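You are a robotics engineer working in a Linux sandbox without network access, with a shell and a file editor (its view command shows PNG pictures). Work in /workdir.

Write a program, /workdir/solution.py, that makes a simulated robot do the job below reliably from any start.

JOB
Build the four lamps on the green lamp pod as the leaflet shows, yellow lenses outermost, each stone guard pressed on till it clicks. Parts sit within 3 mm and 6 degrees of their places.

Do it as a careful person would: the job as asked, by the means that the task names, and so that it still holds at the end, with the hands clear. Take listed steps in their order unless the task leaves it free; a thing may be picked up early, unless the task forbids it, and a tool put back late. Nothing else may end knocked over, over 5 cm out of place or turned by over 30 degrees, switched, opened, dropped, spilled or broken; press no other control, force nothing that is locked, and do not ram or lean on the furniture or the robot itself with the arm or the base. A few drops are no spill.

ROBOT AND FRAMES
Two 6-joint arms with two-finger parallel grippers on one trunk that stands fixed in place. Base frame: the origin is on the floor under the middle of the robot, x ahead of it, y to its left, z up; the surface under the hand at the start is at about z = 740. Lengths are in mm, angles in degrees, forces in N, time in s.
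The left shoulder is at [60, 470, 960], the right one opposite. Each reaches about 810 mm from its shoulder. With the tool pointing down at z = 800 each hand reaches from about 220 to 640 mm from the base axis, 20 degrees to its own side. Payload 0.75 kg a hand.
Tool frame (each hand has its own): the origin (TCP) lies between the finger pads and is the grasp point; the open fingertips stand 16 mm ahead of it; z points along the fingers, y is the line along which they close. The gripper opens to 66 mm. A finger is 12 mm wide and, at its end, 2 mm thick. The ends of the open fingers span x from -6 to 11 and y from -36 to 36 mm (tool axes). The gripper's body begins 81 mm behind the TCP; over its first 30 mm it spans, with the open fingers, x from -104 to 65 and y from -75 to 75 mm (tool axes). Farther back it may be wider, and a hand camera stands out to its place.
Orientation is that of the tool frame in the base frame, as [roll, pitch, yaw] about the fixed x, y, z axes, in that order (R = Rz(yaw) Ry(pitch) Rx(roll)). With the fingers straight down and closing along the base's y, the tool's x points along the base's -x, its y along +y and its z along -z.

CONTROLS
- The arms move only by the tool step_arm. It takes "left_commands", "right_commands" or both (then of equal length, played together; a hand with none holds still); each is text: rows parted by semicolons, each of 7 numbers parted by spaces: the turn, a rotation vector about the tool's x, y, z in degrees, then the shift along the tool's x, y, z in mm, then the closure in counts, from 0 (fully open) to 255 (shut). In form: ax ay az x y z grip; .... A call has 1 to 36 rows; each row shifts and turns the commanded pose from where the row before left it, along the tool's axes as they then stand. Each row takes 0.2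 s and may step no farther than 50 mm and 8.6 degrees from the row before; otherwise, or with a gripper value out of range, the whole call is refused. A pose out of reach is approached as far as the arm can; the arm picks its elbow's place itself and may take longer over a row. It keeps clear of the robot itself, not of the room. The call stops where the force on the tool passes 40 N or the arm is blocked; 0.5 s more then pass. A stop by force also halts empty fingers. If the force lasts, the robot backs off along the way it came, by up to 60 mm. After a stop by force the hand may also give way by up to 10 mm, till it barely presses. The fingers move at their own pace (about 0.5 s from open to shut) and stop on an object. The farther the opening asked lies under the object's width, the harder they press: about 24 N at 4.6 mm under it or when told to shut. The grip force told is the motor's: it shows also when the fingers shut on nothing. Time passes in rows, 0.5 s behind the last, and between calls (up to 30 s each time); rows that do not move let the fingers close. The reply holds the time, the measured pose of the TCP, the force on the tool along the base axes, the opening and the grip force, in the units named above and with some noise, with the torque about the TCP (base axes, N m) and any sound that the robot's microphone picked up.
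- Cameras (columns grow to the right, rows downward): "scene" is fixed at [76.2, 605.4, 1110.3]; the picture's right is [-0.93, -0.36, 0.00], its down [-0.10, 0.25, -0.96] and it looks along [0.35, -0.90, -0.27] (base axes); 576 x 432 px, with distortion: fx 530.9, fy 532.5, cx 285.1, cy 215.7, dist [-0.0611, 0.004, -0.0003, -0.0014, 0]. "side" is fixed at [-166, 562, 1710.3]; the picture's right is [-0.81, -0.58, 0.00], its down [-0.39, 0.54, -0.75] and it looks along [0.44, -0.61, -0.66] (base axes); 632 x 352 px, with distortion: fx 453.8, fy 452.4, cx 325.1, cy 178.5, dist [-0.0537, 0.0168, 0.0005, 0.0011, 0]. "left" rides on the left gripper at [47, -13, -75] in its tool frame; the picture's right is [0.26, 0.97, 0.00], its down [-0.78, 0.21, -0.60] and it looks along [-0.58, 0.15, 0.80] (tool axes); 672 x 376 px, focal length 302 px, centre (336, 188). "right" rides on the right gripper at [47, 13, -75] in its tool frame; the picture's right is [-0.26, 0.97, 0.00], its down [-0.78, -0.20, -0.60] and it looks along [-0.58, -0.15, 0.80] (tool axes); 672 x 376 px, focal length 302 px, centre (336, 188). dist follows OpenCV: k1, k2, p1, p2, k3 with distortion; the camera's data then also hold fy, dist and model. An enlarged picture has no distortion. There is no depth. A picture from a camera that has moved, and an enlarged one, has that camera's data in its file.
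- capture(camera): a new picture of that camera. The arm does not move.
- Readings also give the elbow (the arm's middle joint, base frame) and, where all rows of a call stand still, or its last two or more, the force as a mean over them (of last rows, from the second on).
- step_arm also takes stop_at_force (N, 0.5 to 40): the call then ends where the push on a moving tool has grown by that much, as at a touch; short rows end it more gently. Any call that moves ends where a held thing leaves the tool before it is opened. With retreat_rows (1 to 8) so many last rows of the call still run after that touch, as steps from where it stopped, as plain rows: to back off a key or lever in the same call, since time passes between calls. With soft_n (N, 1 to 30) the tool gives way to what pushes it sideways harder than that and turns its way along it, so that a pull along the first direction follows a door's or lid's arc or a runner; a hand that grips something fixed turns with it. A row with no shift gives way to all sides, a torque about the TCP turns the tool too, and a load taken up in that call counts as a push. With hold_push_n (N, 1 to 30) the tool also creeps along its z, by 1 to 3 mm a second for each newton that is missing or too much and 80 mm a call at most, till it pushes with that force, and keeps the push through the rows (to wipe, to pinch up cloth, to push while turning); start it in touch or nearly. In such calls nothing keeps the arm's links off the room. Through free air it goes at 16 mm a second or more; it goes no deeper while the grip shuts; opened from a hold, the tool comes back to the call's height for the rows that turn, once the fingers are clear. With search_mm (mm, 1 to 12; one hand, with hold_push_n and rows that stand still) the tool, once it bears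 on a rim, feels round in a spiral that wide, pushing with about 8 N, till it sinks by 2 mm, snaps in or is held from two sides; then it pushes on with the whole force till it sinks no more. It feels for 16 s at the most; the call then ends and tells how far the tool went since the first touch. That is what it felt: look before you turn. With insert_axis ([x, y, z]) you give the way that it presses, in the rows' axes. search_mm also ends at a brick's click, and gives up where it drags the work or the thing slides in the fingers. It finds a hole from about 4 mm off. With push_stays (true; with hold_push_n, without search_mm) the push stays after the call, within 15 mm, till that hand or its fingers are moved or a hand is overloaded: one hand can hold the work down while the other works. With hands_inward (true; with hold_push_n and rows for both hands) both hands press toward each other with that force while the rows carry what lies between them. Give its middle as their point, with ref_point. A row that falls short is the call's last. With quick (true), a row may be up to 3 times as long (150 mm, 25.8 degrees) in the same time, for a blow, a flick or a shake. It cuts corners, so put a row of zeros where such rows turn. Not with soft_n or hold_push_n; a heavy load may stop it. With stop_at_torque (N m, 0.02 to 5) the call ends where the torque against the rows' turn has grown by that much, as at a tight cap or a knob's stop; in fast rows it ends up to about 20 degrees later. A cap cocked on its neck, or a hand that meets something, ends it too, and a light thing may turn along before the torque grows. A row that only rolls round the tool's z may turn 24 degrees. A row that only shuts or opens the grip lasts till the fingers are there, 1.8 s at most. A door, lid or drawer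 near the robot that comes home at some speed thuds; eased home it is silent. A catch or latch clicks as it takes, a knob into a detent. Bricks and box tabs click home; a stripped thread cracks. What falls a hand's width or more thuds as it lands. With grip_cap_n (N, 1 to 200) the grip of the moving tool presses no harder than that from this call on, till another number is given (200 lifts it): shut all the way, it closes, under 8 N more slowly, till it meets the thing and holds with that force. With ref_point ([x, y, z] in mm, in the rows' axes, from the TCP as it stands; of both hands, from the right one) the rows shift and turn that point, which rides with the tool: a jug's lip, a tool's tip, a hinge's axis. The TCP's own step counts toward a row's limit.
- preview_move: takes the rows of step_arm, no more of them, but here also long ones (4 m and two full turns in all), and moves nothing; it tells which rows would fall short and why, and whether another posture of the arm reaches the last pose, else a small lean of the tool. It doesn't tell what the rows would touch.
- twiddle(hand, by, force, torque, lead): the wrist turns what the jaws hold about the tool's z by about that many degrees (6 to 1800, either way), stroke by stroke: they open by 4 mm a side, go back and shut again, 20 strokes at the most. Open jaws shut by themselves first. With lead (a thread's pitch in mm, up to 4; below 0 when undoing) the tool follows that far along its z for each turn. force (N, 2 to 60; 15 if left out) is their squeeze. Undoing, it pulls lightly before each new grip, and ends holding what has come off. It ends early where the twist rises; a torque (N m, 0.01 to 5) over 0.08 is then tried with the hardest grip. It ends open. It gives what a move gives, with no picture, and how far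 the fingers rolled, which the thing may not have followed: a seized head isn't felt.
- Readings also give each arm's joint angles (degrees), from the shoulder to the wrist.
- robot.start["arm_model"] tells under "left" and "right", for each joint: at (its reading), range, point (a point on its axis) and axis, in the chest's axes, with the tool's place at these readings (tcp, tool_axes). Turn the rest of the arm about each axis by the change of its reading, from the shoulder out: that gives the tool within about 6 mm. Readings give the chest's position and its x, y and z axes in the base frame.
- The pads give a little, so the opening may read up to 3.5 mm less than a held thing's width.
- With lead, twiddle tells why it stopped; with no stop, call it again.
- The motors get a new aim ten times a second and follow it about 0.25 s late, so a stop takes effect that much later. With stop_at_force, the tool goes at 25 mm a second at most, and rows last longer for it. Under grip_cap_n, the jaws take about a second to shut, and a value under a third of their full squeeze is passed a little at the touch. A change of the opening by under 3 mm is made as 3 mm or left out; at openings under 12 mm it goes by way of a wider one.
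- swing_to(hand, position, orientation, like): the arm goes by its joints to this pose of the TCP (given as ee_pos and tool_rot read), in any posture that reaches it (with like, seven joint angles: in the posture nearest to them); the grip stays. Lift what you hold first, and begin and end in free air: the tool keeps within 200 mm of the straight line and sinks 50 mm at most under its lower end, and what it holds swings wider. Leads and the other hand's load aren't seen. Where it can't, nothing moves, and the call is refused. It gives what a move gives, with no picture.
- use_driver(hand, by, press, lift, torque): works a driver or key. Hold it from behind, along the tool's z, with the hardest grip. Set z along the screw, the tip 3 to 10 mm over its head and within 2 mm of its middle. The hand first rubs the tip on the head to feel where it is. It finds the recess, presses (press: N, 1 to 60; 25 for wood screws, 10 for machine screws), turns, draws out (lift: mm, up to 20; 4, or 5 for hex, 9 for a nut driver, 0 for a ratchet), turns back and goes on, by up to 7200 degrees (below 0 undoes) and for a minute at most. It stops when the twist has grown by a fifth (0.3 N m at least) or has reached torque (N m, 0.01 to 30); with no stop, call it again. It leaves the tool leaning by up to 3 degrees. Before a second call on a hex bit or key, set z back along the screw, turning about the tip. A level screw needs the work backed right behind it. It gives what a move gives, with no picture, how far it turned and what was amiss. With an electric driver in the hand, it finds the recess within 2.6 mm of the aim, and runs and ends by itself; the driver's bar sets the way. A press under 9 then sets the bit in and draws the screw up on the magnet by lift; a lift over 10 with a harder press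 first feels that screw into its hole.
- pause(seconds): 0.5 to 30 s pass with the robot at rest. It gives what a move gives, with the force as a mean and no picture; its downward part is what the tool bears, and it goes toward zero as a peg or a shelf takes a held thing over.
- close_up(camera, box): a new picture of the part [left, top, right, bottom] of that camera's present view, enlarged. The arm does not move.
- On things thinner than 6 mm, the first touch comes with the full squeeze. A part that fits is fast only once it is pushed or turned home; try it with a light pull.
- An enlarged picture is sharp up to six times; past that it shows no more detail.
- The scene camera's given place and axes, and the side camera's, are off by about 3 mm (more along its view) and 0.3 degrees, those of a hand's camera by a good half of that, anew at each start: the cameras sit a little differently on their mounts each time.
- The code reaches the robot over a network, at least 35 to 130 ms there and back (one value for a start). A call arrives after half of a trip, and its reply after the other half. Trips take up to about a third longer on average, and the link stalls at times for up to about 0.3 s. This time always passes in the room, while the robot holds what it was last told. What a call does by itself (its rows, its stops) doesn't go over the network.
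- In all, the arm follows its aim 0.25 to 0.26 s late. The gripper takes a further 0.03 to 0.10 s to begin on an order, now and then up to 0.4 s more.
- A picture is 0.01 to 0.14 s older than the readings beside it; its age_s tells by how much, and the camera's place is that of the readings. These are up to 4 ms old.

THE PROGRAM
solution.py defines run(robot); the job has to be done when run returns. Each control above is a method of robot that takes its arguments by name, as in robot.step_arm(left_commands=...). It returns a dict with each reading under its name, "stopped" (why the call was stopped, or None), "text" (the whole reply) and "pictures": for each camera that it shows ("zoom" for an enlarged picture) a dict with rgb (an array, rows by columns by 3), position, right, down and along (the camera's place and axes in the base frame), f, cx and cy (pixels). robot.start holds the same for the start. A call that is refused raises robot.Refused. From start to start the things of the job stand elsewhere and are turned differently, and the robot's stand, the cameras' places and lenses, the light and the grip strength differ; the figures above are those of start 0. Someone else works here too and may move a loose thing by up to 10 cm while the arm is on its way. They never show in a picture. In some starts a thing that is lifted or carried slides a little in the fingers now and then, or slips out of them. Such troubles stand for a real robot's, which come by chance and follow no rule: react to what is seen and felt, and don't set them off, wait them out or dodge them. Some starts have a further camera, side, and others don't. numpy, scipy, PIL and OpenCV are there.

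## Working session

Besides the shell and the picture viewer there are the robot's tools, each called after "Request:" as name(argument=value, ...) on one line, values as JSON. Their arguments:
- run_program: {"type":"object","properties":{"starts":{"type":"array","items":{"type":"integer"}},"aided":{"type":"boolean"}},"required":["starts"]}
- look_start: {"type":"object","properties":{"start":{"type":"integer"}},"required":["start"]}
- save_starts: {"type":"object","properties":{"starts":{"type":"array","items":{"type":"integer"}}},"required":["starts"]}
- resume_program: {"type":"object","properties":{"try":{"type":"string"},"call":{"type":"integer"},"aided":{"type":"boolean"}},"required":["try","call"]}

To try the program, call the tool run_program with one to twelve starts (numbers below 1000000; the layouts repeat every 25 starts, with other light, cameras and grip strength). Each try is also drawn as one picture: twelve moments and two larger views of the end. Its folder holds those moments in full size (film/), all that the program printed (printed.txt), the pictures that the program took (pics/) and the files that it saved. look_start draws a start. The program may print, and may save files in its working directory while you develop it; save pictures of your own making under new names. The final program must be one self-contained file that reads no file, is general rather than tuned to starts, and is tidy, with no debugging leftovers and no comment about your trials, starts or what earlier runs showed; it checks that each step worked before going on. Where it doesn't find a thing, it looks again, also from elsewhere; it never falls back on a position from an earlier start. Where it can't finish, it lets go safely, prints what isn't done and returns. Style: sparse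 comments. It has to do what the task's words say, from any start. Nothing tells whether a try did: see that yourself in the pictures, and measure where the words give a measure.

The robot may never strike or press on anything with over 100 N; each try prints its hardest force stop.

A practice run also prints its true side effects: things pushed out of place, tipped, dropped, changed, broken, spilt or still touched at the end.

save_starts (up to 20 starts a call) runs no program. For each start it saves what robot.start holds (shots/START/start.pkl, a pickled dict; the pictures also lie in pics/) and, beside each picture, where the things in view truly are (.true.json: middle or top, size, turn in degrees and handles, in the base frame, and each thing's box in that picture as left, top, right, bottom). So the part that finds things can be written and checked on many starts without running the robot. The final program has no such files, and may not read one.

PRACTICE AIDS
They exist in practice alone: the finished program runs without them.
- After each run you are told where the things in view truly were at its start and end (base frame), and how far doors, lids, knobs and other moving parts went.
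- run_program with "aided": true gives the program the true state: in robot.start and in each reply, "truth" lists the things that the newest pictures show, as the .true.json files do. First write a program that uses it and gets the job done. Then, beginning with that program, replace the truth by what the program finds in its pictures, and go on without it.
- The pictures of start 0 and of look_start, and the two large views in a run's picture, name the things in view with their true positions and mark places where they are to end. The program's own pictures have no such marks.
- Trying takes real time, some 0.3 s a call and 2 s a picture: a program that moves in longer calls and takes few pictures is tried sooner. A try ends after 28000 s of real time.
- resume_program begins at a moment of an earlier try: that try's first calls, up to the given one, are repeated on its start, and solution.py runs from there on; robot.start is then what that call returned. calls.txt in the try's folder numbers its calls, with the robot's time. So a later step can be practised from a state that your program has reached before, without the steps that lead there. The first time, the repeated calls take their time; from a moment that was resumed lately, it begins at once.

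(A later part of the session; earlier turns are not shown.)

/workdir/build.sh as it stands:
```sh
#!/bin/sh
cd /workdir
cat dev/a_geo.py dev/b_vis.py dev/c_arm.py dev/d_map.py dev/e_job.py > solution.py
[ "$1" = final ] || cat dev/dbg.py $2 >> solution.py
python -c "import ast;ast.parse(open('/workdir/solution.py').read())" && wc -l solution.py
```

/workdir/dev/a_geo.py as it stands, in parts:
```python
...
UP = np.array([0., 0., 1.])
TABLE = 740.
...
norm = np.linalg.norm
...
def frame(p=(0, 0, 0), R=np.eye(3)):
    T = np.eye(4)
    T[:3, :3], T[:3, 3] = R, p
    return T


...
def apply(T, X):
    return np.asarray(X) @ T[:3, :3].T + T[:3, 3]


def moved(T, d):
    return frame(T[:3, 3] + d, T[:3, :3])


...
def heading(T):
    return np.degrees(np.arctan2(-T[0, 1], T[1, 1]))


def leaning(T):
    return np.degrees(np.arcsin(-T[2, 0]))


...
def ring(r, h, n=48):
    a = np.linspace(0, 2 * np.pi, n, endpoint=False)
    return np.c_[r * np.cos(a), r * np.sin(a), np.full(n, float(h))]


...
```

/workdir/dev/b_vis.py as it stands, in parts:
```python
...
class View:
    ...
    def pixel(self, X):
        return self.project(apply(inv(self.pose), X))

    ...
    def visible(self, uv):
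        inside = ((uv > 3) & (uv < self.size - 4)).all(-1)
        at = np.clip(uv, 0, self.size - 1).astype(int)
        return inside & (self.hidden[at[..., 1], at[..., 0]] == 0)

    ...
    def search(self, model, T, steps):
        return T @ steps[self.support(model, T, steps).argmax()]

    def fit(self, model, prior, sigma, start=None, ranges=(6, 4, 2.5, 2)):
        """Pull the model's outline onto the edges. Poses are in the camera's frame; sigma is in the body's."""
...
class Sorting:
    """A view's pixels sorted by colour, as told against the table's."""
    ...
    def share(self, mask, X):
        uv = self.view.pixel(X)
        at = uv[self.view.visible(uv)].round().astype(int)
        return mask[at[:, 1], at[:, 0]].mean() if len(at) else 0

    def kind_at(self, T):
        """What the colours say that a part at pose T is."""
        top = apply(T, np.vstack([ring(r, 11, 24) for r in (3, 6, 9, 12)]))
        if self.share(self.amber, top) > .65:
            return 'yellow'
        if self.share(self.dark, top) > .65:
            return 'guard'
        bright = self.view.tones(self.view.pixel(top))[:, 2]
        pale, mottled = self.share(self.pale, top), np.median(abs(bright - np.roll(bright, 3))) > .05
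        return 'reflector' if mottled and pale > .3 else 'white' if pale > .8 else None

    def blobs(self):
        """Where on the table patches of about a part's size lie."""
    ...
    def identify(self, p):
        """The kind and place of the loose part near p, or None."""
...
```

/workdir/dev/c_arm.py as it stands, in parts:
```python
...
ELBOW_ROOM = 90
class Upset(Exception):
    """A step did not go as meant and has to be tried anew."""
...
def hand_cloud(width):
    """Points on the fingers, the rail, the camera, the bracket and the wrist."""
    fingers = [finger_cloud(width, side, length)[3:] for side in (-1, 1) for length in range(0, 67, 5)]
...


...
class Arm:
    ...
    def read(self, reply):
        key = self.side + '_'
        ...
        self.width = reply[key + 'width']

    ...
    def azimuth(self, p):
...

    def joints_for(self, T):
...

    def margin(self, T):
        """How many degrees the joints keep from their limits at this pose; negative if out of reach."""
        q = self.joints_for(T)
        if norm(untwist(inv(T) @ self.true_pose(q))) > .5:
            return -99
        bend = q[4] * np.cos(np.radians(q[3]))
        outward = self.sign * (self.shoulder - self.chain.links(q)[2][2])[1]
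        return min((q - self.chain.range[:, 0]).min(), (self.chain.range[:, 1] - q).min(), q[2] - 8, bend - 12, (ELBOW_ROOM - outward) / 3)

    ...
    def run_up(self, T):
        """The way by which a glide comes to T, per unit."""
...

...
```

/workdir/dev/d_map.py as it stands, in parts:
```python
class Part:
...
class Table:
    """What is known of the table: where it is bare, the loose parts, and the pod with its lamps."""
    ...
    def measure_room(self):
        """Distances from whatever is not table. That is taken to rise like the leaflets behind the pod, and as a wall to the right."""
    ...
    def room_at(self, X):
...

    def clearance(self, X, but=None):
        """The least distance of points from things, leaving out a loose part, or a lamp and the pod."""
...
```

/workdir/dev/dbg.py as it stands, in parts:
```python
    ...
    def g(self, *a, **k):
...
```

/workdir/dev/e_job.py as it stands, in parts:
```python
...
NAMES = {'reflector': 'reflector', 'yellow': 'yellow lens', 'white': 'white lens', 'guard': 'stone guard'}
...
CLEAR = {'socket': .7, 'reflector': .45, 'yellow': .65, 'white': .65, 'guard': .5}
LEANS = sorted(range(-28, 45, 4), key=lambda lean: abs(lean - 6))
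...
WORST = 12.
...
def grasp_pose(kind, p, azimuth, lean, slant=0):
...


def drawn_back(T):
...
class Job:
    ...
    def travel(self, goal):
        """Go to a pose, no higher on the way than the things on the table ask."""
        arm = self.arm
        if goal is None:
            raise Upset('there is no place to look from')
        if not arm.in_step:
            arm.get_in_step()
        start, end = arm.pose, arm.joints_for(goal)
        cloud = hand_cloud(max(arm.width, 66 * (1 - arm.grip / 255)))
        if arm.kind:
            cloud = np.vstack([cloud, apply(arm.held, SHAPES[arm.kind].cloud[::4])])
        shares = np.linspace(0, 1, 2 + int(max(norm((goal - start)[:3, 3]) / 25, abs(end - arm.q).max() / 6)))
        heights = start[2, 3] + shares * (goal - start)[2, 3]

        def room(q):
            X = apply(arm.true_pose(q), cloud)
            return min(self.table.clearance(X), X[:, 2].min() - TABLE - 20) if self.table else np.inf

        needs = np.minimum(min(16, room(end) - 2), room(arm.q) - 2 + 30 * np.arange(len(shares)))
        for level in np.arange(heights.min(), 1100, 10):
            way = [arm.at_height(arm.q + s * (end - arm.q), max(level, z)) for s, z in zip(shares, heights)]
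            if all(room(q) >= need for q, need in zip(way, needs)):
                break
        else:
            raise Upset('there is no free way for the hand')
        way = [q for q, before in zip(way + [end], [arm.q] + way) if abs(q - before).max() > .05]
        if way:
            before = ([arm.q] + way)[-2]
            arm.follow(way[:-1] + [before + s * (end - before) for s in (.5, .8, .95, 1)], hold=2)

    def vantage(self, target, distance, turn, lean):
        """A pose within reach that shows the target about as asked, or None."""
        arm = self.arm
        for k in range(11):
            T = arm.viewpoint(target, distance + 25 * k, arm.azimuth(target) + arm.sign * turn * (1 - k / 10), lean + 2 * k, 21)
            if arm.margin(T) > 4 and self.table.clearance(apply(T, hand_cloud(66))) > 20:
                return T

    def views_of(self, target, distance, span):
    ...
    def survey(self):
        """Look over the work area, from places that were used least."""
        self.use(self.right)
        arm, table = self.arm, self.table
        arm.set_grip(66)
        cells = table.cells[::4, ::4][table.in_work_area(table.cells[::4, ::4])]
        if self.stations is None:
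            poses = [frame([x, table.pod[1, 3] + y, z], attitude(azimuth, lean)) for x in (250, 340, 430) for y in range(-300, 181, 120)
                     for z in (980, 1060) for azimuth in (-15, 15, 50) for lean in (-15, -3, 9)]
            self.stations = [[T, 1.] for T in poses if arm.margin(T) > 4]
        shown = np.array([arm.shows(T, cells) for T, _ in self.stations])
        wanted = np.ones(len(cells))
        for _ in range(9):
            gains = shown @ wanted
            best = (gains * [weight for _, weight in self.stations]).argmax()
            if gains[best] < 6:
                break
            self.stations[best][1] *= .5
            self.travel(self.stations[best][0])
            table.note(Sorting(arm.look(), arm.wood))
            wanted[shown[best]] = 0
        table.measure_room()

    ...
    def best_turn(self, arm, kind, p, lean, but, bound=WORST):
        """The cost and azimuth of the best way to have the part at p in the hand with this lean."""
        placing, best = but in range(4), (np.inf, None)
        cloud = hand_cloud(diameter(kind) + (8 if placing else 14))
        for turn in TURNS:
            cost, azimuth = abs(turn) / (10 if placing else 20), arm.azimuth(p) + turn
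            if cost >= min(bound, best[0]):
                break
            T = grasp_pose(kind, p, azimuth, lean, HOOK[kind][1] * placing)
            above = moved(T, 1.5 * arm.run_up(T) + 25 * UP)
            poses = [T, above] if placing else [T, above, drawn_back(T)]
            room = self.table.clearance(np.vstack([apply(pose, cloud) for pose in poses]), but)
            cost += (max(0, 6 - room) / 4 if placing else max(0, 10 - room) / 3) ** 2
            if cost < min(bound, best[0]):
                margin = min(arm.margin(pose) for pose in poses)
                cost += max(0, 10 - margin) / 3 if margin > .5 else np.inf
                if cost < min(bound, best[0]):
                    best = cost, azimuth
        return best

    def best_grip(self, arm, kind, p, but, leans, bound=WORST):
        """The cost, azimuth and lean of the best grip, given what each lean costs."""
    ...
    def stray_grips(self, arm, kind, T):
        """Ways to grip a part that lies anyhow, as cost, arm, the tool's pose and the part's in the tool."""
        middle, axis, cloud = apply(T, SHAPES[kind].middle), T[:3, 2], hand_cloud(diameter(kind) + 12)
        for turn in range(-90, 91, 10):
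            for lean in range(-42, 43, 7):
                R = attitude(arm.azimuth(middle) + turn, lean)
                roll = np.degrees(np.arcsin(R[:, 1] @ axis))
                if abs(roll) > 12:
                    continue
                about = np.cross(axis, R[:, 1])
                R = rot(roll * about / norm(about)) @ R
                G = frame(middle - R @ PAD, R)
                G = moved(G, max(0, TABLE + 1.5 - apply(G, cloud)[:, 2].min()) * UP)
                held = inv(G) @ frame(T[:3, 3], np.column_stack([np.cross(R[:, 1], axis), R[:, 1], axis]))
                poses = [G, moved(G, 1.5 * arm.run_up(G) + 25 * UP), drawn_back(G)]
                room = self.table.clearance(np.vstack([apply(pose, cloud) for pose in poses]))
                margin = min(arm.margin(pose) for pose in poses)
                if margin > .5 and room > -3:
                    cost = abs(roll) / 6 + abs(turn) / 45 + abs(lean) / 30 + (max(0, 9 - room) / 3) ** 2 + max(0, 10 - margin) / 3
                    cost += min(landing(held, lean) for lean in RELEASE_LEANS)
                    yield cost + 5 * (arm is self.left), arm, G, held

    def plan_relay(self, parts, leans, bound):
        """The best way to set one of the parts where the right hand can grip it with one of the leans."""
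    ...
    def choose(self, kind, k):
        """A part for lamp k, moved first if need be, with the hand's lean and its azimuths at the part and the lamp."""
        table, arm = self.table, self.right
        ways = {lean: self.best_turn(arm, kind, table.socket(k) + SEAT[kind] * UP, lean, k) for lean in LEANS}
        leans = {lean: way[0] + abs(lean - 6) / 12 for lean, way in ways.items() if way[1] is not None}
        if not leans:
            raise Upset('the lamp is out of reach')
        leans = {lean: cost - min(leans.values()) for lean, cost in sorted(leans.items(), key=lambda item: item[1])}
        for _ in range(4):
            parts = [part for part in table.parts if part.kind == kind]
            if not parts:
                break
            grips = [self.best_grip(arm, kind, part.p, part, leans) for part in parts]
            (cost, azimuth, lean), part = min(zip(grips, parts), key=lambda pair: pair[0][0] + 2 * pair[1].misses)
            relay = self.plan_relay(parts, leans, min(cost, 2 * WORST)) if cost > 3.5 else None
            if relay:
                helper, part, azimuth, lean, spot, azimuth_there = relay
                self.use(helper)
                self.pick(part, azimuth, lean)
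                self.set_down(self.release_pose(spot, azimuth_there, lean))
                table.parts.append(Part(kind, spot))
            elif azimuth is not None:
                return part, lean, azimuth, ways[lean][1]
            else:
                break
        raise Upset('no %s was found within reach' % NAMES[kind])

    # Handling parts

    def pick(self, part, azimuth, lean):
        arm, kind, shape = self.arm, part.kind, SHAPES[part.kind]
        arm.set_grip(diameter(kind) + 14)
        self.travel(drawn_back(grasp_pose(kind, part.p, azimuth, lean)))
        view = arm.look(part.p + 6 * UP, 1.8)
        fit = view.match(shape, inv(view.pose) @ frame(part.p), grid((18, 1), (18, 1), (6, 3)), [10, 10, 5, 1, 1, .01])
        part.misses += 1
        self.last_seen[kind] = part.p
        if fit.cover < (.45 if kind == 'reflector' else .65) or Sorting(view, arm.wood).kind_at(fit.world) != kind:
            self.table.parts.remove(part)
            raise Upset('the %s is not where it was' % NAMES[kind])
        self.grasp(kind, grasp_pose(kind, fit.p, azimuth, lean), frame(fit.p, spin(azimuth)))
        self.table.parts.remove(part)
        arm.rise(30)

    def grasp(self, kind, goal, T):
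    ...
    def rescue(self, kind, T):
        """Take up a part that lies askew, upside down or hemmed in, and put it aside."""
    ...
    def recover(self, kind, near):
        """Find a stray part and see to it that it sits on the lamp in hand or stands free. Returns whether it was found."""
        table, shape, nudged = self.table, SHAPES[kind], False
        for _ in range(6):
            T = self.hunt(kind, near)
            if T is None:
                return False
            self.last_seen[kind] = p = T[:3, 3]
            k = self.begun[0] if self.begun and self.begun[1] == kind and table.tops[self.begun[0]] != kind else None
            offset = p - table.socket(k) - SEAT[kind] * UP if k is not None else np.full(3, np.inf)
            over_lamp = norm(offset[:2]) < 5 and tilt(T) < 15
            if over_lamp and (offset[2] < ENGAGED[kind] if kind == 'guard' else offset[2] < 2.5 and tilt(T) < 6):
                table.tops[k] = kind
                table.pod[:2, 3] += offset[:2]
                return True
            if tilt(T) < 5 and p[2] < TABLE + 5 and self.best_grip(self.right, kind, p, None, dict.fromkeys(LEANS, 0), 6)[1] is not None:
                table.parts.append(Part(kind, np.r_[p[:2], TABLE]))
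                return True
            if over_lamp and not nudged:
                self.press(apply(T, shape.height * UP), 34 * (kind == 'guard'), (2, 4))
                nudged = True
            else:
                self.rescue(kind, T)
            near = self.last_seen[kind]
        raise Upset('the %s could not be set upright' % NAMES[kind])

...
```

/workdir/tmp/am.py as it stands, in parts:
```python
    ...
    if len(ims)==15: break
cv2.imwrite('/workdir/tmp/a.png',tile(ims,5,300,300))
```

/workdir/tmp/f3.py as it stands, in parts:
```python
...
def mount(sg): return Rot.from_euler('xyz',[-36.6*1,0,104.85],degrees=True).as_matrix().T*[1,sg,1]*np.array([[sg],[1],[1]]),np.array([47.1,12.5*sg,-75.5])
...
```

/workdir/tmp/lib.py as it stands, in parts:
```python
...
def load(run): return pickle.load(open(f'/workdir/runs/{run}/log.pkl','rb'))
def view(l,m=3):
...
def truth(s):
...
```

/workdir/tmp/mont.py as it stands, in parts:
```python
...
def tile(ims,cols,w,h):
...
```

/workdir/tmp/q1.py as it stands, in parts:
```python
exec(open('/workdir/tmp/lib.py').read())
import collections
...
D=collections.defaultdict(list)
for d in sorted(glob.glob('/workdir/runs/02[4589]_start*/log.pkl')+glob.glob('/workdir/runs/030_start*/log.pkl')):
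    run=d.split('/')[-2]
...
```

```bash
cd /workdir && python - <<'E'
def rep(a,b):
    global s
    assert s.count(a)==1,(s.count(a),a); s=s.replace(a,b)
p='dev/e_job.py'; s=open(p).read()
rep('''            if arm.margin(T) > 4 and self.table.clearance(apply(T, hand_cloud(66))) > 20:
                return T
''','''            sight = np.linspace(apply(T, arm.mount[:3, 3]), target, 30)
            if arm.margin(T) > 4 and table.clearance(apply(T, hand_cloud(66))) > 20 and table.room_at(sight[sight[:, 2] > TABLE + 65]).all():
                return T
''')
rep('''        arm = self.arm
        for k in range(11):''','''        arm, table = self.arm, self.table
        for k in range(11):''')
rep('''            else:
                break
        raise Upset('no %s was found within reach' % NAMES[kind])''','''            else:
                table.parts.remove(part)
                self.last_seen[kind] = part.p
                self.rescue(kind, frame(part.p))
                self.recover(kind, self.last_seen[kind])
        raise Upset('no %s was found within reach' % NAMES[kind])''')
rep(''' and self.best_grip(self.right, kind, p, None, dict.fromkeys(LEANS, 0), 6)[1] is not None:''',''':''')
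open(p,'w').write(s)
p='dev/c_arm.py'; s=open(p).read()
rep('''        return min((q - self.chain.range[:, 0]).min(), (self.chain.range[:, 1] - q).min(), q[2] - 8, bend - 12, (ELBOW_ROOM - outward) / 3)''',
'''        return min(*(q - self.chain.range[:, 0]), *(self.chain.range[:, 1] - q),
                   105 - self.sign * q[0], q[1] + 31, q[2] - 8, bend - 12, (ELBOW_ROOM - outward) / 3)''')
open(p,'w').write(s)
p='dev/b_vis.py'; s=open(p).read()
rep('''        if self.share(self.amber, top) > .65:
            return 'yellow'
        if self.share(self.dark, top) > .65:
''','''        edge = apply(T, np.vstack([ring(r, 10, 24) for r in (11, 13)]))
        if max(self.share(self.amber, top), self.share(self.amber, edge)) > .6:
            return 'yellow'
        if self.share(self.dark, top) > .65:
''')
open(p,'w').write(s)
E
cat > tmp/k1.py <<'E'
# survey recognition over all logged survey views: per true part, in how many clear views is it identified
exec(open('/workdir/tmp/lib.py').read())
import collections,re
stat=collections.Counter(); bad=[]; ims=[]
for d in sorted(glob.glob('/workdir/runs/02[34589]_start*/log.pkl')+glob.glob('/workdir/runs/030_start*/log.pkl')):
    run=d.split('/')[-2]; L=load(run); s=int(run.split('start')[1]); tr=truth(s)
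    first=[]; 
    for n,l in enumerate(L):
        if l['tag']=='survey': first.append(n)
        elif first: break
    txt=open(d.replace('.pkl','.txt')).read()
    m=re.search(r' survey (.*)',txt)
    if not m or not first: continue
    got=[(k,np.array([float(x),float(y)])) for k,x,y in re.findall(r'(\w)\((-?\d+),(-?\d+)\)',m[1])]
    off=np.median([min((g[1]-p[:2] for g in got),key=norm) for k,p in tr],0)
    cnt=collections.Counter()
    for n in first:
        v=view(L[n]); S=Sorting(v,L[n]['wood']); res=[r for r in (S.identify(b) for b in S.blobs() if b[0]>170 and b[1]<260) if r]
        for r in res:
            i=min(range(len(tr)),key=lambda i:norm(tr[i][1][:2]+off-r[1][:2]))
            if norm(tr[i][1][:2]+off-r[1][:2])>20 or tr[i][0]!=r[0]:
                if abs(r[1][1]+160)>125 or r[1][0]<430: stat['false']+=1; bad.append((run,n,'false',r[0],r[1][:2].round().tolist()))
        for i,(k,p) in enumerate(tr):
            q=np.r_[p[:2]+off,740]
            if not v.visible(v.pixel(q+ring(24,8,12))).all(): continue
            ok=any(r[0]==k and norm(r[1][:2]-q[:2])<20 for r in res); stat[k,ok]+=1; cnt[i]+=ok
            if not ok:
                u=v.pixel(q+6*UP); im=cv2.resize(cv2.getRectSubPix(v.raw[:,:,::-1].copy(),(60,60),(float(u[0]),float(u[1]))),(120,120)); cv2.putText(im,k[0]+run[1:3]+run[9:]+'#%d'%n,(2,12),0,.4,(255,255,255),1); ims.append(im)
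    miss=[(tr[i][0],tr[i][1][:2].tolist(),cnt[i]) for i in range(len(tr)) if cnt[i]<1]
    if miss: print(run,miss)
print(sorted(stat.items(),key=str)); print(bad[:10])
cv2.imwrite('/workdir/tmp/a.png',tile(ims[:98],14,120,120))
E
time python tmp/k1.py
```

```text
024_start1 [('yellow', [240.0, 20.0], 0)]
024_start16 [('reflector', [226.0, 43.0], 0)]
025_start1 [('yellow', [240.0, 20.0], 0)]
025_start16 [('reflector', [226.0, 43.0], 0)]
028_start1 [('yellow', [240.0, 20.0], 0)]
030_start1 [('yellow', [240.0, 20.0], 0)]
[('false', 1), (('guard', False), 6), (('guard', True), 253), (('reflector', False), 1), (('reflector', True), 299), (('white', True), 158), (('yellow', True), 138)]
[('024_start18', 10, 'false', 'reflector', [473.0, -287.0])]
real	0m21.246s
user	0m20.828s
sys	0m0.553s
```

View /workdir/tmp/a.png

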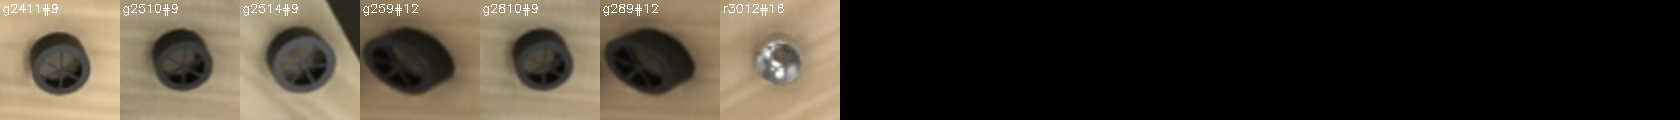

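```bash
cd /workdir && sed -i "s/self.share(self.dark, top) > .65/self.share(self.dark, top) > .5/" dev/b_vis.py && python - <<'E'
def rep(a,b):
    global s
    assert s.count(a)==1,(s.count(a),a); s=s.replace(a,b)
p='dev/e_job.py'; s=open(p).read()
rep('''        if fit.cover < (.45 if kind == 'reflector' else .65) or Sorting(view, arm.wood).kind_at(fit.world) != kind:
''','''        amber = Sorting(view, arm.wood).kind_at(fit.world) == 'yellow'
        if fit.cover < CLEAR[kind] or amber != (kind == 'yellow'):
''')
open(p,'w').write(s)
E
python tmp/k1.py | tail -2; cat > tmp/p1.py <<'E'
exec(open('/workdir/tmp/lib.py').read())
import types,time
def job_of(run):
    s=int(run.split('start')[1])%25
    J=Job(types.SimpleNamespace(start=pickle.load(open(f'/workdir/shots/{s}/start.pkl','rb'))))
    d=load(run)[-1]['table']; t=Table(d['pod']); t.origin,t.cells,t.bare=d['origin'],d['cells'],d['bare']; t.parts=[Part(*x) for x in d['parts']]; t.measure_room(); J.table=t; return J
def plan(J,part):
    leans={l:abs(l-6)/12 for l in LEANS}
    g=J.best_grip(J.right,part.kind,part.p,part,leans); r=J.plan_relay([part],leans,2*WORST) if g[0]>3.5 else None
    out='direct %.1f'%g[0] if g[1] is not None else 'direct -'
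    if r: return out+' relay %s lean %d turn %d'%(r[0].side,r[3],r[2]-r[0].azimuth(part.p))
    if g[1] is not None: return out
    J.table.parts.remove(part); G=[g for arm in (J.right,J.left) for g in J.stray_grips(arm,part.kind,frame(part.p))]; J.table.parts.append(part)
    if not G: return 'NONE'
    c,arm,T,h=min(G,key=lambda g:g[0]); return 'rescue %s %.1f lean %d turn %d'%(arm.side,c,leaning(T),heading(T)-arm.azimuth(part.p))
if __name__=='__main__':
    J=job_of('030_start2'); J.table.parts=[p for p in J.table.parts if norm(p.p[:2]-[201,70])>30]
    for xy in ((201,71),(201,67),(195,71),(195,100),(200,0),(195,-100),(195,-250),(195,-400)):
        p=Part('reflector',np.r_[xy,740.]); J.table.parts.append(p); print(xy,plan(J,p)); J.table.parts.remove(p)
    J=job_of('030_start12'); J.table.parts=[p for p in J.table.parts if p.kind=='guard']; J.table.tops=['reflector','white','white','yellow']
    for xy in ((622,0),(603,47),(650,0),(660,40),(700,0),(700,-330)):
        p=Part('yellow',np.r_[xy,740.]); J.table.parts.append(p); print(xy,plan(J,p)); J.table.parts.remove(p)
E
time python tmp/p1.py
```

```text
[('false', 1), (('guard', False), 2), (('guard', True), 257), (('reflector', False), 8), (('reflector', True), 292), (('white', True), 158), (('yellow', True), 138)]
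[('024_start18', 10, 'false', 'reflector', [473.0, -287.0])]
(201, 71) direct - relay right lean -16 turn -60
(201, 67) direct - relay right lean -16 turn -60
(195, 71) rescue right 5.5 lean -28 turn -80
(195, 100) rescue right 9.1 lean -21 turn -90
(200, 0) rescue right 11.5 lean 34 turn 70
(195, -100) direct 9.2 relay right lean -24 turn -60
(195, -250) direct 6.2 relay right lean -24 turn -60
(195, -400) direct 10.4 relay right lean -16 turn -30
(622, 0) NONE
(603, 47) direct - relay left lean 32 turn 15
(650, 0) NONE
(660, 40) NONE
(700, 0) NONE
(700, -330) direct 1.8
real	1m32.407s
user	1m32.365s
sys	0m0.232s
```

```bash
cd /workdir && sed -i "s/self.share(self.dark, top) > .5/self.share(self.dark, top) > .63/" dev/b_vis.py && cat > tmp/p2.py <<'E'
src=open('/workdir/tmp/p1.py').read().split("if __name__")[0]; exec(src)
J=job_of('030_start12'); J.table.parts=[p for p in J.table.parts if p.kind=='guard']; J.table.tops=['reflector','white','white','yellow']
print([(p.kind,p.p) for p in J.table.parts],J.table.pod[:3,3])
p=np.array([622,0,740.]); cloud=hand_cloud(49)
for arm in (J.right,J.left):
    for lean in (28,36,44,50):
        for turn in (-15,0,15):
            T=grasp_pose('yellow',p,arm.azimuth(p)+turn,lean)
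            poses=[T,moved(T,1.5*arm.run_up(T)+25*UP),drawn_back(T)]
            print(arm.side,lean,turn,np.array([arm.margin(x) for x in poses]),arm.joints_for(T),'room %.0f'%J.table.clearance(np.vstack([apply(x,cloud) for x in poses])),'low %.0f'%(apply(T,cloud[cloud[:,2]<-50])[:,2].min()-740))
E
python tmp/p2.py; grep -A9 "pick left" runs/024_start12/log.txt | cut -c1-150 | head -12
```

```text
[('guard', array([ 563.8, -347.3,  738.5])), ('guard', array([ 398.5, -216.6,  739.3])), ('guard', array([ 470.6, -362.3,  738. ])), ('guard', array([583.3, -81.2, 737.6]))] [ 665.7 -152.5  760. ]
right 28 -15 [-99 -99 -99] [42.2 83.3  6.4 -8.1 63.5 18.7] room 13 low 49
right 28 0 [-99 -99 -99] [39.9 83.2  6.7 -0.  62.1 -0. ] room 9 low 49
right 28 15 [-99 -99 -99] [ 37.7  83.3   6.4   8.1  63.5 -18.8] room 5 low 49
right 36 -15 [-99.   -3.7   6.6] [ 42.9  82.8  10.4 -12.6  52.8  22.2] room 13 low 36
right 36 0 [-99.   -0.4   8.9] [39.9 73.4 29.6 -0.  40.9 -0. ] room 10 low 36
right 36 15 [-99.   -5.1   6.7] [ 37.   82.8  10.5  12.6  52.8 -22.3] room 2 low 36
right 44 -15 [-4.5  5.2 10.4] [ 43.5  74.5  31.1 -23.2  34.2  33.1] room 12 low 22
right 44 0 [-1.7  6.9  7.1] [39.9 71.7 36.9 -0.  27.5 -0. ] room 4 low 22
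right 44 15 [-4.5  4.7 10.4] [ 36.3  74.5  31.1  23.2  34.2 -33.2] room 1 low 22
right 50 -15 [-0.8  4.9 -1.4] [ 44.   70.8  42.  -38.6  23.7  48.7] room 7 low 12
right 50 0 [ 1.4  2.1 -5. ] [39.9 68.6 46.6 -0.  14.9 -0. ] room -0 low 12
right 50 15 [-0.8  5.6 -1.4] [ 35.8  70.8  42.   38.7  23.6 -48.8] room -7 low 12
left 28 -15 [-99 -99 -99] [ 37.7  83.3   6.4   8.1  63.5 -18.8] room 27 low 49
left 28 0 [-99 -99 -99] [39.9 83.2  6.7  0.  62.1 -0. ] room 28 low 49
left 28 15 [-99 -99 -99] [42.1 83.3  6.4 -8.1 63.5 18.7] room 29 low 49
left 36 -15 [-99.   -3.8   6.6] [ 37.   82.8  10.5  12.6  52.8 -22.3] room 13 low 36
left 36 0 [-99.   -0.4   8.8] [39.9 83.4  9.3  0.  51.3 -0.1] room 17 low 36
left 36 15 [-99.   -5.3   6.6] [ 42.8  82.8  10.4 -12.5  52.8  22.2] room 23 low 36
left 44 -15 [-4.5  5.2 10.4] [ 36.3  74.5  31.   23.2  34.3 -33.2] room 6 low 22
left 44 0 [-1.7  6.9  7.1] [39.9 71.7 36.8  0.  27.5 -0.1] room 7 low 22
left 44 15 [-4.6  4.7 10.4] [ 43.5  74.6  30.9 -23.1  34.3  33. ] room 16 low 22
left 50 -15 [-0.8  4.9 -1.4] [ 35.8  70.8  41.9  38.6  23.7 -48.8] room -5 low 12
left 50 0 [ 1.4  2.2 -5. ] [39.9 68.6 46.5  0.  14.9 -0.1] room 4 low 12
left 50 15 [-0.8  5.7 -1.4] [ 44.   70.8  41.9 -38.6  23.7  48.6] room 11 low 12
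  pick left yellow [603.3  48.8 738. ] turn 30 lean 36
   #54 pick yellow [603.7  45.6 739. ] tilt 0.5 cov 0.99 1.00
   grasped 33.80 [-0.8  0.  -1.9 -0.1 -0.1 -0. ] sag [-0.1 -1.2 -0.7 -0.2 -0.2 -0.1]
  set_down [440. -74. 740.] turn 0
   #55 see_held yellow [442.9 -73.1 762.9] tilt 0.7 cov 0.71 0.82
   held moved [0.  0.  0.8 0.2 0.  0. ]
  pick right yellow [440.6 -73.8 740. ] turn 0 lean 8
   #56 pick yellow [439.7 -74.2 740.7] tilt 0.1 cov 0.99 1.00
   grasped 34.20 [-2.8  0.  -1.7  0.1  0.8  0.2] sag [ 0.1 -1.1 -0.8  0.  -0.1  0.1]
  place turn 0 [ 667.6 -232.3  760. ]
```

```bash
cd /workdir && python - <<'E'
def rep(a,b):
    global s
    assert s.count(a)==1,(s.count(a),a); s=s.replace(a,b)
p='dev/e_job.py'; s=open(p).read()
rep("for lean in range(-42, 43, 7):","for lean in range(-42, 50, 7):")
rep('''                margin = min(arm.margin(pose) for pose in poses)
                if margin > .5 and room > -3:''','''                margin = min(arm.margin(pose) + slack for pose, slack in zip(poses, (0, 0, 7)))
                if margin > .5 and room > -3:''')
open(p,'w').write(s)
E
sed -i 's/for xy in ((201,71).*:$/for xy in ():/' tmp/p1.py; python tmp/p1.py; ./build.sh
```

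```text
(622, 0) rescue left 11.8 lean 49 turn 0
(603, 47) direct - relay left lean 32 turn 15
(650, 0) NONE
(660, 40) NONE
(700, 0) NONE
(700, -330) direct 1.8
1588 solution.py
```

Request:
run_program(starts=[40,42,44,45,46,47,48,49])

```text
start 40: the program ran to its end; ended at 621 s after 356 calls; force stops 0; side effects: none; picture: runs/031_start40/film.png
truly, at the start (base frame, mm): reflector middle [423.0, 28.0, 746.0], turned -178.0 degrees; yellow lamp lens middle [411.0, -115.0, 746.0], turned -90.0 degrees; reflector middle [472.0, 0.0, 746.0], turned -173.0 degrees; white lamp lens middle [350.0, 56.0, 746.0], turned 51.0 degrees; reflector middle [289.0, 83.0, 746.0], turned 123.0 degrees; white lamp lens middle [337.0, -237.0, 746.0], turned -29.0 degrees; reflector middle [375.0, -29.0, 746.0], turned -31.0 degrees; yellow lamp lens middle [286.0, -150.0, 746.0], turned -107.0 degrees; stone guard middle [413.0, -309.0, 750.0], turned 163.0 degrees; stone guard middle [310.0, -357.0, 750.0], turned -147.0 degrees; stone guard middle [534.0, -332.0, 750.0], turned -81.0 degrees; stone guard middle [391.0, -392.0, 750.0], turned -67.0 degrees; red terminal middle [417.0, 145.0, 767.0], turned -90.0 degrees; black terminal middle [463.0, 145.0, 767.0], turned -90.0 degrees; green cell middle [405.0, 227.0, 759.0], turned -90.0 degrees; terminal board middle [462.0, 145.0, 746.0], turned -90.0 degrees
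truly, at the end (base frame, mm): reflector middle [523.0, -175.0, 766.0], turned 160.0 degrees; yellow lamp lens middle [525.0, -68.0, 772.0], turned -100.0 degrees; reflector middle [522.0, -229.0, 766.0], turned 162.0 degrees; white lamp lens middle [523.0, -175.0, 772.0], turned 20.0 degrees; reflector middle [524.0, -121.0, 766.0], turned 94.0 degrees; white lamp lens middle [524.0, -121.0, 772.0], turned -31.0 degrees; reflector middle [525.0, -68.0, 766.0], turned -45.0 degrees; yellow lamp lens middle [522.0, -229.0, 772.0], turned -142.0 degrees; stone guard middle [524.0, -121.0, 771.0], turned 175.0 degrees; stone guard middle [522.0, -229.0, 771.0], turned -143.0 degrees; stone guard middle [525.0, -67.0, 771.0], turned -65.0 degrees; stone guard middle [523.0, -175.0, 771.0], turned -47.0 degrees; green cell middle [405.0, 453.0, 759.0], turned -90.0 degrees; green cell middle [405.0, 407.0, 759.0], turned -90.0 degrees; cell strap middle [325.0, 340.0, 749.0], turned -90.0 degrees; cell link middle [407.0, 535.0, 766.0], turned -90.0 degrees
All four lamps are built, and each stone guard has clicked.

start 42: the program ran to its end; ended at 600 s after 351 calls; force stops 0; side effects: none; picture: runs/031_start42/film.png
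truly, at the start (base frame, mm): reflector middle [366.0, -119.0, 746.0], turned 85.0 degrees; yellow lamp lens middle [354.0, -46.0, 746.0], turned -162.0 degrees; reflector middle [503.0, 0.0, 746.0], turned -139.0 degrees; white lamp lens middle [276.0, -48.0, 746.0], turned 137.0 degrees; reflector middle [225.0, 56.0, 746.0], turned -167.0 degrees; white lamp lens middle [255.0, -141.0, 746.0], turned 97.0 degrees; reflector middle [440.0, 10.0, 746.0], turned 27.0 degrees; yellow lamp lens middle [313.0, -120.0, 746.0], turned -91.0 degrees; stone guard middle [380.0, -423.0, 750.0], turned 166.0 degrees; stone guard middle [451.0, -389.0, 750.0], turned 3.0 degrees; stone guard middle [364.0, -519.0, 750.0], turned -68.0 degrees; stone guard middle [347.0, -212.0, 750.0], turned 17.0 degrees; red terminal middle [367.0, 145.0, 767.0], turned -90.0 degrees; black terminal middle [413.0, 145.0, 767.0], turned -90.0 degrees; cell link middle [459.0, 145.0, 766.0], turned -90.0 degrees; terminal board middle [412.0, 145.0, 746.0], turned -90.0 degrees
truly, at the end (base frame, mm): reflector middle [465.0, -62.0, 766.0], turned 84.0 degrees; yellow lamp lens middle [466.0, -62.0, 772.0], turned -171.0 degrees; reflector middle [469.0, -170.0, 766.0], turned -150.0 degrees; white lamp lens middle [467.0, -116.0, 772.0], turned 124.0 degrees; reflector middle [471.0, -224.0, 766.0], turned 91.0 degrees; white lamp lens middle [469.0, -170.0, 772.0], turned 85.0 degrees; reflector middle [467.0, -116.0, 766.0], turned 22.0 degrees; yellow lamp lens middle [471.0, -223.0, 772.0], turned -114.0 degrees; stone guard middle [469.0, -169.0, 771.0], turned -169.0 degrees; stone guard middle [467.0, -115.0, 771.0], turned 38.0 degrees; stone guard middle [465.0, -61.0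, 771.0], turned -1.0 degrees; stone guard middle [471.0, -223.0, 771.0], turned 3.0 degrees; green cell middle [355.0, 453.0, 759.0], turned -90.0 degrees; green cell middle [355.0, 407.0, 759.0], turned -90.0 degrees; green cell middle [355.0, 361.0, 759.0], turned -90.0 degrees; cell strap middle [275.0, 340.0, 749.0], turned -90.0 degrees
All four lamps are built, and each stone guard has clicked.

start 44: the program ran to its end; ended at 736 s after 416 calls; force stops 0; side effects: none; picture: runs/031_start44/film.png
truly, at the start (base frame, mm): reflector middle [463.0, -220.0, 746.0], turned -92.0 degrees; yellow lamp lens middle [459.0, 22.0, 746.0], turned 31.0 degrees; reflector middle [532.0, 37.0, 746.0], turned -9.0 degrees; white lamp lens middle [491.0, -91.0, 746.0], turned 93.0 degrees; reflector middle [381.0, -53.0, 746.0], turned 139.0 degrees; white lamp lens middle [419.0, -135.0, 746.0], turned -176.0 degrees; reflector middle [346.0, 106.0, 746.0], turned -173.0 degrees; yellow lamp lens middle [400.0, -388.0, 746.0], turned 15.0 degrees; stone guard middle [373.0, -231.0, 750.0], turned 92.0 degrees; stone guard middle [442.0, -315.0, 750.0], turned -180.0 degrees; stone guard middle [316.0, -328.0, 750.0], turned 152.0 degrees; stone guard middle [598.0, -369.0, 750.0], turned 71.0 degrees; red terminal middle [467.0, 145.0, 767.0], turned -90.0 degrees; black terminal middle [513.0, 145.0, 767.0], turned -90.0 degrees; green cell middle [455.0, 227.0, 759.0], turned -90.0 degrees; lamp pod middle [565.0, -160.0, 755.0], turned -90.0 degrees
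truly, at the end (base frame, mm): reflector middle [569.0, -123.0, 766.0], turned -86.0 degrees; yellow lamp lens middle [567.0, -230.0, 772.0], turned 6.0 degrees; reflector middle [566.0, -230.0, 766.0], turned -40.0 degrees; white lamp lens middle [569.0, -123.0, 772.0], turned 100.0 degrees; reflector middle [570.0, -68.0, 766.0], turned 123.0 degrees; white lamp lens middle [568.0, -176.0, 772.0], turned 172.0 degrees; reflector middle [568.0, -176.0, 766.0], turned 151.0 degrees; yellow lamp lens middle [570.0, -68.0, 772.0], turned 43.0 degrees; stone guard middle [568.0, -176.0, 771.0], turned 82.0 degrees; stone guard middle [569.0, -122.0, 771.0], turned -168.0 degrees; stone guard middle [567.0, -230.0, 771.0], turned 137.0 degrees; stone guard middle [570.0, -68.0, 771.0], turned 89.0 degrees; cell strap middle [375.0, 340.0, 749.0], turned -90.0 degrees; green cell middle [455.0, 407.0, 759.0], turned -90.0 degrees; green cell middle [455.0, 361.0, 759.0], turned -90.0 degrees; cell board middle [455.0, 340.0, 746.0], turned -90.0 degrees
Upset: the yellow lens does not sit right
All four lamps are built, and each stone guard has clicked.

start 45: the program ran to its end; ended at 2043 s after 784 calls; force stops 0; side effects: none; picture: runs/031_start45/film.png
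truly, at the start (base frame, mm): reflector middle [456.0, 79.0, 746.0], turned -12.0 degrees; yellow lamp lens middle [462.0, -278.0, 746.0], turned 103.0 degrees; reflector middle [547.0, 45.0, 746.0], turned -140.0 degrees; white lamp lens middle [462.0, -200.0, 746.0], turned -118.0 degrees; reflector middle [333.0, -150.0, 746.0], turned 161.0 degrees; white lamp lens middle [355.0, -241.0, 746.0], turned 112.0 degrees; reflector middle [479.0, -99.0, 746.0], turned -180.0 degrees; yellow lamp lens middle [412.0, -126.0, 746.0], turned 45.0 degrees; stone guard middle [412.0, -9.0, 750.0], turned 41.0 degrees; stone guard middle [551.0, -323.0, 750.0], turned -10.0 degrees; stone guard middle [462.0, -396.0, 750.0], turned 105.0 degrees; stone guard middle [353.0, -384.0, 750.0], turned 101.0 degrees; red terminal middle [467.0, 145.0, 767.0], turned -90.0 degrees; black terminal middle [513.0, 145.0, 767.0], turned -90.0 degrees; green cell middle [455.0, 227.0, 759.0], turned -90.0 degrees; terminal board middle [512.0, 145.0, 746.0], turned -90.0 degrees
truly, at the end (base frame, mm): reflector middle [456.0, 79.0, 746.0], turned -12.0 degrees; yellow lamp lens middle [462.0, -278.0, 746.0], turned 103.0 degrees; reflector middle [547.0, 45.0, 746.0], turned -140.0 degrees; white lamp lens middle [462.0, -200.0, 746.0], turned -118.0 degrees; reflector middle [333.0, -150.0, 746.0], turned 161.0 degrees; white lamp lens middle [355.0, -241.0, 746.0], turned 112.0 degrees; reflector middle [479.0, -99.0, 746.0], turned -180.0 degrees; yellow lamp lens middle [412.0, -126.0, 746.0], turned 45.0 degrees; stone guard middle [412.0, -9.0, 750.0], turned 41.0 degrees; stone guard middle [551.0, -323.0, 750.0], turned -10.0 degrees; stone guard middle [462.0, -396.0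, 750.0], turned 105.0 degrees; stone guard middle [353.0, -384.0, 750.0], turned 101.0 degrees; cell strap middle [375.0, 340.0, 749.0], turned -90.0 degrees; green cell middle [455.0, 453.0, 759.0], turned -90.0 degrees; green cell middle [455.0, 407.0, 759.0], turned -90.0 degrees; cell link middle [457.0, 535.0, 766.0], turned -90.0 degrees
Upset: lamp 4 does not look as it should
Upset: lamp 4 does not look as it should
Upset: lamp 4 does not look as it should
Upset: lamp 4 does not look as it should
Upset: lamp 4 does not look as it should
Upset: the stray stone guard is out of reach
Upset: the grip on the reflector missed
Upset: the grip on the reflector missed
Not done: the reflector on lamp 4 from the right.
Not done: the reflector on lamp 3 from the right.
Not done: the reflector on lamp 2 from the right.
Not done: the reflector on lamp 1 from the right.
Not done: the yellow lens on lamp 4 from the right.
Not done: the white lens on lamp 3 from the right.
Not done: the white lens on lamp 2 from the right.
Not done: the yellow lens on lamp 1 from the right.
Not done: the stone guard on lamp 4 from the right.
Not done: the stone guard on lamp 3 from the right.
Not done: the stone guard on lamp 2 from the right.
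Not done: the stone guard on lamp 1 from the right.
Not done: the last look over the finished pod.

start 46: the program ran to its end; ended at 668 s after 397 calls; force stops 0; side effects: none; picture: runs/031_start46/film.png
truly, at the start (base frame, mm): reflector middle [420.0, 22.0, 746.0], turned -172.0 degrees; yellow lamp lens middle [353.0, 27.0, 746.0], turned 1.0 degrees; reflector middle [532.0, 55.0, 746.0], turned 83.0 degrees; white lamp lens middle [396.0, -286.0, 746.0], turned -22.0 degrees; reflector middle [409.0, -212.0, 746.0], turned -68.0 degrees; white lamp lens middle [479.0, -11.0, 746.0], turned -173.0 degrees; reflector middle [289.0, -141.0, 746.0], turned 43.0 degrees; yellow lamp lens middle [359.0, -93.0, 746.0], turned 147.0 degrees; stone guard middle [471.0, -342.0, 750.0], turned -109.0 degrees; stone guard middle [435.0, -110.0, 750.0], turned -148.0 degrees; stone guard middle [323.0, -369.0, 750.0], turned 88.0 degrees; stone guard middle [563.0, -404.0, 750.0], turned 167.0 degrees; red terminal middle [417.0, 145.0, 767.0], turned -90.0 degrees; black terminal middle [463.0, 145.0, 767.0], turned -90.0 degrees; terminal board middle [462.0, 145.0, 746.0], turned -90.0 degrees; cell link middle [509.0, 145.0, 766.0], turned -90.0 degrees
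truly, at the end (base frame, mm): reflector middle [526.0, -165.0, 766.0], turned 166.0 degrees; yellow lamp lens middle [526.0, -57.0, 772.0], turned -15.0 degrees; reflector middle [527.0, -220.0, 766.0], turned 40.0 degrees; white lamp lens middle [526.0, -111.0, 772.0], turned -15.0 degrees; reflector middle [526.0, -57.0, 766.0], turned -60.0 degrees; white lamp lens middle [526.0, -165.0, 772.0], turned -169.0 degrees; reflector middle [526.0, -111.0, 766.0], turned 27.0 degrees; yellow lamp lens middle [527.0, -219.0, 772.0], turned 116.0 degrees; stone guard middle [526.0, -111.0, 771.0], turned -92.0 degrees; stone guard middle [526.0, -165.0, 771.0], turned -154.0 degrees; stone guard middle [527.0, -219.0, 771.0], turned 81.0 degrees; stone guard middle [526.0, -57.0, 771.0], turned -160.0 degrees; green cell middle [405.0, 453.0, 759.0], turned -90.0 degrees; green cell middle [405.0, 407.0, 759.0], turned -90.0 degrees; cell strap middle [325.0, 340.0, 749.0], turned -90.0 degrees; cell link middle [407.0, 535.0, 766.0], turned -90.0 degrees
All four lamps are built, and each stone guard has clicked.

start 47: the program ran to its end; ended at 801 s after 438 calls; force stops 0; side effects: none; picture: runs/031_start47/film.png
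truly, at the start (base frame, mm): reflector middle [458.0, -67.0, 746.0], turned -31.0 degrees; yellow lamp lens middle [581.0, -319.0, 746.0], turned 119.0 degrees; reflector middle [477.0, -188.0, 746.0], turned 42.0 degrees; white lamp lens middle [303.0, -28.0, 746.0], turned 177.0 degrees; reflector middle [369.0, -121.0, 746.0], turned -80.0 degrees; white lamp lens middle [391.0, -241.0, 746.0], turned 124.0 degrees; reflector middle [327.0, -262.0, 746.0], turned -128.0 degrees; yellow lamp lens middle [536.0, 50.0, 746.0], turned 132.0 degrees; stone guard middle [469.0, -358.0, 750.0], turned 128.0 degrees; stone guard middle [462.0, -277.0, 750.0], turned 144.0 degrees; stone guard middle [521.0, -462.0, 750.0], turned -145.0 degrees; stone guard middle [390.0, -368.0, 750.0], turned 59.0 degrees; red terminal middle [467.0, 145.0, 767.0], turned -90.0 degrees; black terminal middle [513.0, 145.0, 767.0], turned -90.0 degrees; terminal board middle [512.0, 145.0, 746.0], turned -90.0 degrees; cell link middle [559.0, 145.0, 766.0], turned -90.0 degrees
truly, at the end (base frame, mm): reflector middle [567.0, -124.0, 766.0], turned -34.0 degrees; yellow lamp lens middle [567.0, -70.0, 772.0], turned 138.0 degrees; reflector middle [567.0, -70.0, 766.0], turned 45.0 degrees; white lamp lens middle [567.0, -179.0, 772.0], turned 151.0 degrees; reflector middle [567.0, -179.0, 766.0], turned -100.0 degrees; white lamp lens middle [567.0, -124.0, 772.0], turned 132.0 degrees; reflector middle [568.0, -232.0, 766.0], turned -139.0 degrees; yellow lamp lens middle [568.0, -232.0, 772.0], turned 105.0 degrees; stone guard middle [568.0, -178.0, 771.0], turned 154.0 degrees; stone guard middle [567.0, -124.0, 771.0], turned 157.0 degrees; stone guard middle [567.0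, -70.0, 771.0], turned -106.0 degrees; stone guard middle [568.0, -232.0, 771.0], turned 76.0 degrees; cell strap middle [375.0, 340.0, 749.0], turned -90.0 degrees; green cell middle [455.0, 453.0, 759.0], turned -90.0 degrees; green cell middle [455.0, 407.0, 759.0], turned -90.0 degrees; green cell middle [455.0, 361.0, 759.0], turned -90.0 degrees
Upset: the hand did not reach its place
Upset: the stone guard is not where it was
All four lamps are built, and each stone guard has clicked.

start 48: the program ran to its end; ended at 754 s after 423 calls; force stops 0; side effects: none; picture: runs/031_start48/film.png
truly, at the start (base frame, mm): reflector middle [306.0, -161.0, 746.0], turned 23.0 degrees; yellow lamp lens middle [379.0, -143.0, 746.0], turned -98.0 degrees; reflector middle [550.0, 37.0, 746.0], turned -143.0 degrees; white lamp lens middle [442.0, -143.0, 746.0], turned -81.0 degrees; reflector middle [300.0, 40.0, 746.0], turned -75.0 degrees; white lamp lens middle [284.0, -312.0, 746.0], turned 91.0 degrees; reflector middle [367.0, -245.0, 746.0], turned -96.0 degrees; yellow lamp lens middle [440.0, -29.0, 746.0], turned -141.0 degrees; stone guard middle [432.0, -273.0, 750.0], turned 51.0 degrees; stone guard middle [283.0, -59.0, 750.0], turned 32.0 degrees; stone guard middle [485.0, -399.0, 750.0], turned 110.0 degrees; stone guard middle [524.0, -326.0, 750.0], turned -21.0 degrees; red terminal middle [417.0, 145.0, 767.0], turned -90.0 degrees; black terminal middle [463.0, 145.0, 767.0], turned -90.0 degrees; terminal board middle [462.0, 145.0, 746.0], turned -90.0 degrees; cell link middle [509.0, 145.0, 766.0], turned -90.0 degrees
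truly, at the end (base frame, mm): reflector middle [522.0, -70.0, 766.0], turned 14.0 degrees; yellow lamp lens middle [522.0, -70.0, 772.0], turned -103.0 degrees; reflector middle [522.0, -231.0, 766.0], turned 175.0 degrees; white lamp lens middle [522.0, -124.0, 772.0], turned -84.0 degrees; reflector middle [522.0, -124.0, 766.0], turned -101.0 degrees; white lamp lens middle [522.0, -177.0, 772.0], turned 89.0 degrees; reflector middle [522.0, -178.0, 766.0], turned -91.0 degrees; yellow lamp lens middle [522.0, -232.0, 772.0], turned -163.0 degrees; stone guard middle [522.0, -124.0, 771.0], turned 62.0 degrees; stone guard middle [521.0, -232.0, 771.0], turned -10.0 degrees; stone guard middle [522.0, -178.0, 771.0], turned 136.0 degrees; stone guard middle [522.0, -70.0, 771.0], turned -7.0 degrees; green cell middle [405.0, 407.0, 759.0], turned -90.0 degrees; cell strap middle [325.0, 340.0, 749.0], turned -90.0 degrees; cell link middle [407.0, 535.0, 766.0], turned -90.0 degrees; cell board middle [405.0, 340.0, 746.0], turned -90.0 degrees
Upset: the grip on the reflector missed
All four lamps are built, and each stone guard has clicked.

start 49: the program ran to its end; ended at 631 s after 360 calls; force stops 0; side effects: none; picture: runs/031_start49/film.png
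truly, at the start (base frame, mm): reflector middle [525.0, 15.0, 746.0], turned 94.0 degrees; yellow lamp lens middle [309.0, -434.0, 746.0], turned 32.0 degrees; reflector middle [483.0, -354.0, 746.0], turned -105.0 degrees; white lamp lens middle [291.0, -320.0, 746.0], turned 61.0 degrees; reflector middle [288.0, -43.0, 746.0], turned -167.0 degrees; white lamp lens middle [323.0, 55.0, 746.0], turned 166.0 degrees; reflector middle [346.0, -17.0, 746.0], turned 6.0 degrees; yellow lamp lens middle [323.0, -113.0, 746.0], turned 29.0 degrees; stone guard middle [429.0, -91.0, 750.0], turned 155.0 degrees; stone guard middle [540.0, -308.0, 750.0], turned 6.0 degrees; stone guard middle [395.0, -221.0, 750.0], turned 107.0 degrees; stone guard middle [362.0, -318.0, 750.0], turned -175.0 degrees; red terminal middle [417.0, 145.0, 767.0], turned -90.0 degrees; black terminal middle [463.0, 145.0, 767.0], turned -90.0 degrees; terminal board middle [462.0, 145.0, 746.0], turned -90.0 degrees; cell link middle [509.0, 145.0, 766.0], turned -90.0 degrees
truly, at the end (base frame, mm): reflector middle [515.0, -228.0, 766.0], turned 73.0 degrees; yellow lamp lens middle [515.0, -228.0, 772.0], turned 52.0 degrees; reflector middle [517.0, -67.0, 766.0], turned -77.0 degrees; white lamp lens middle [516.0, -174.0, 772.0], turned 55.0 degrees; reflector middle [515.0, -174.0, 766.0], turned 159.0 degrees; white lamp lens middle [516.0, -120.0, 772.0], turned 142.0 degrees; reflector middle [516.0, -120.0, 766.0], turned -13.0 degrees; yellow lamp lens middle [517.0, -67.0, 772.0], turned 17.0 degrees; stone guard middle [517.0, -66.0, 771.0], turned 152.0 degrees; stone guard middle [515.0, -228.0, 771.0], turned 9.0 degrees; stone guard middle [516.0, -120.0, 771.0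], turned 108.0 degrees; stone guard middle [515.0, -174.0, 771.0], turned -170.0 degrees; green cell middle [405.0, 453.0, 759.0], turned -90.0 degrees; green cell middle [405.0, 407.0, 759.0], turned -90.0 degrees; cell strap middle [325.0, 340.0, 749.0], turned -90.0 degrees; green cell middle [405.0, 361.0, 759.0], turned -90.0 degrees
All four lamps are built, and each stone guard has clicked.
```

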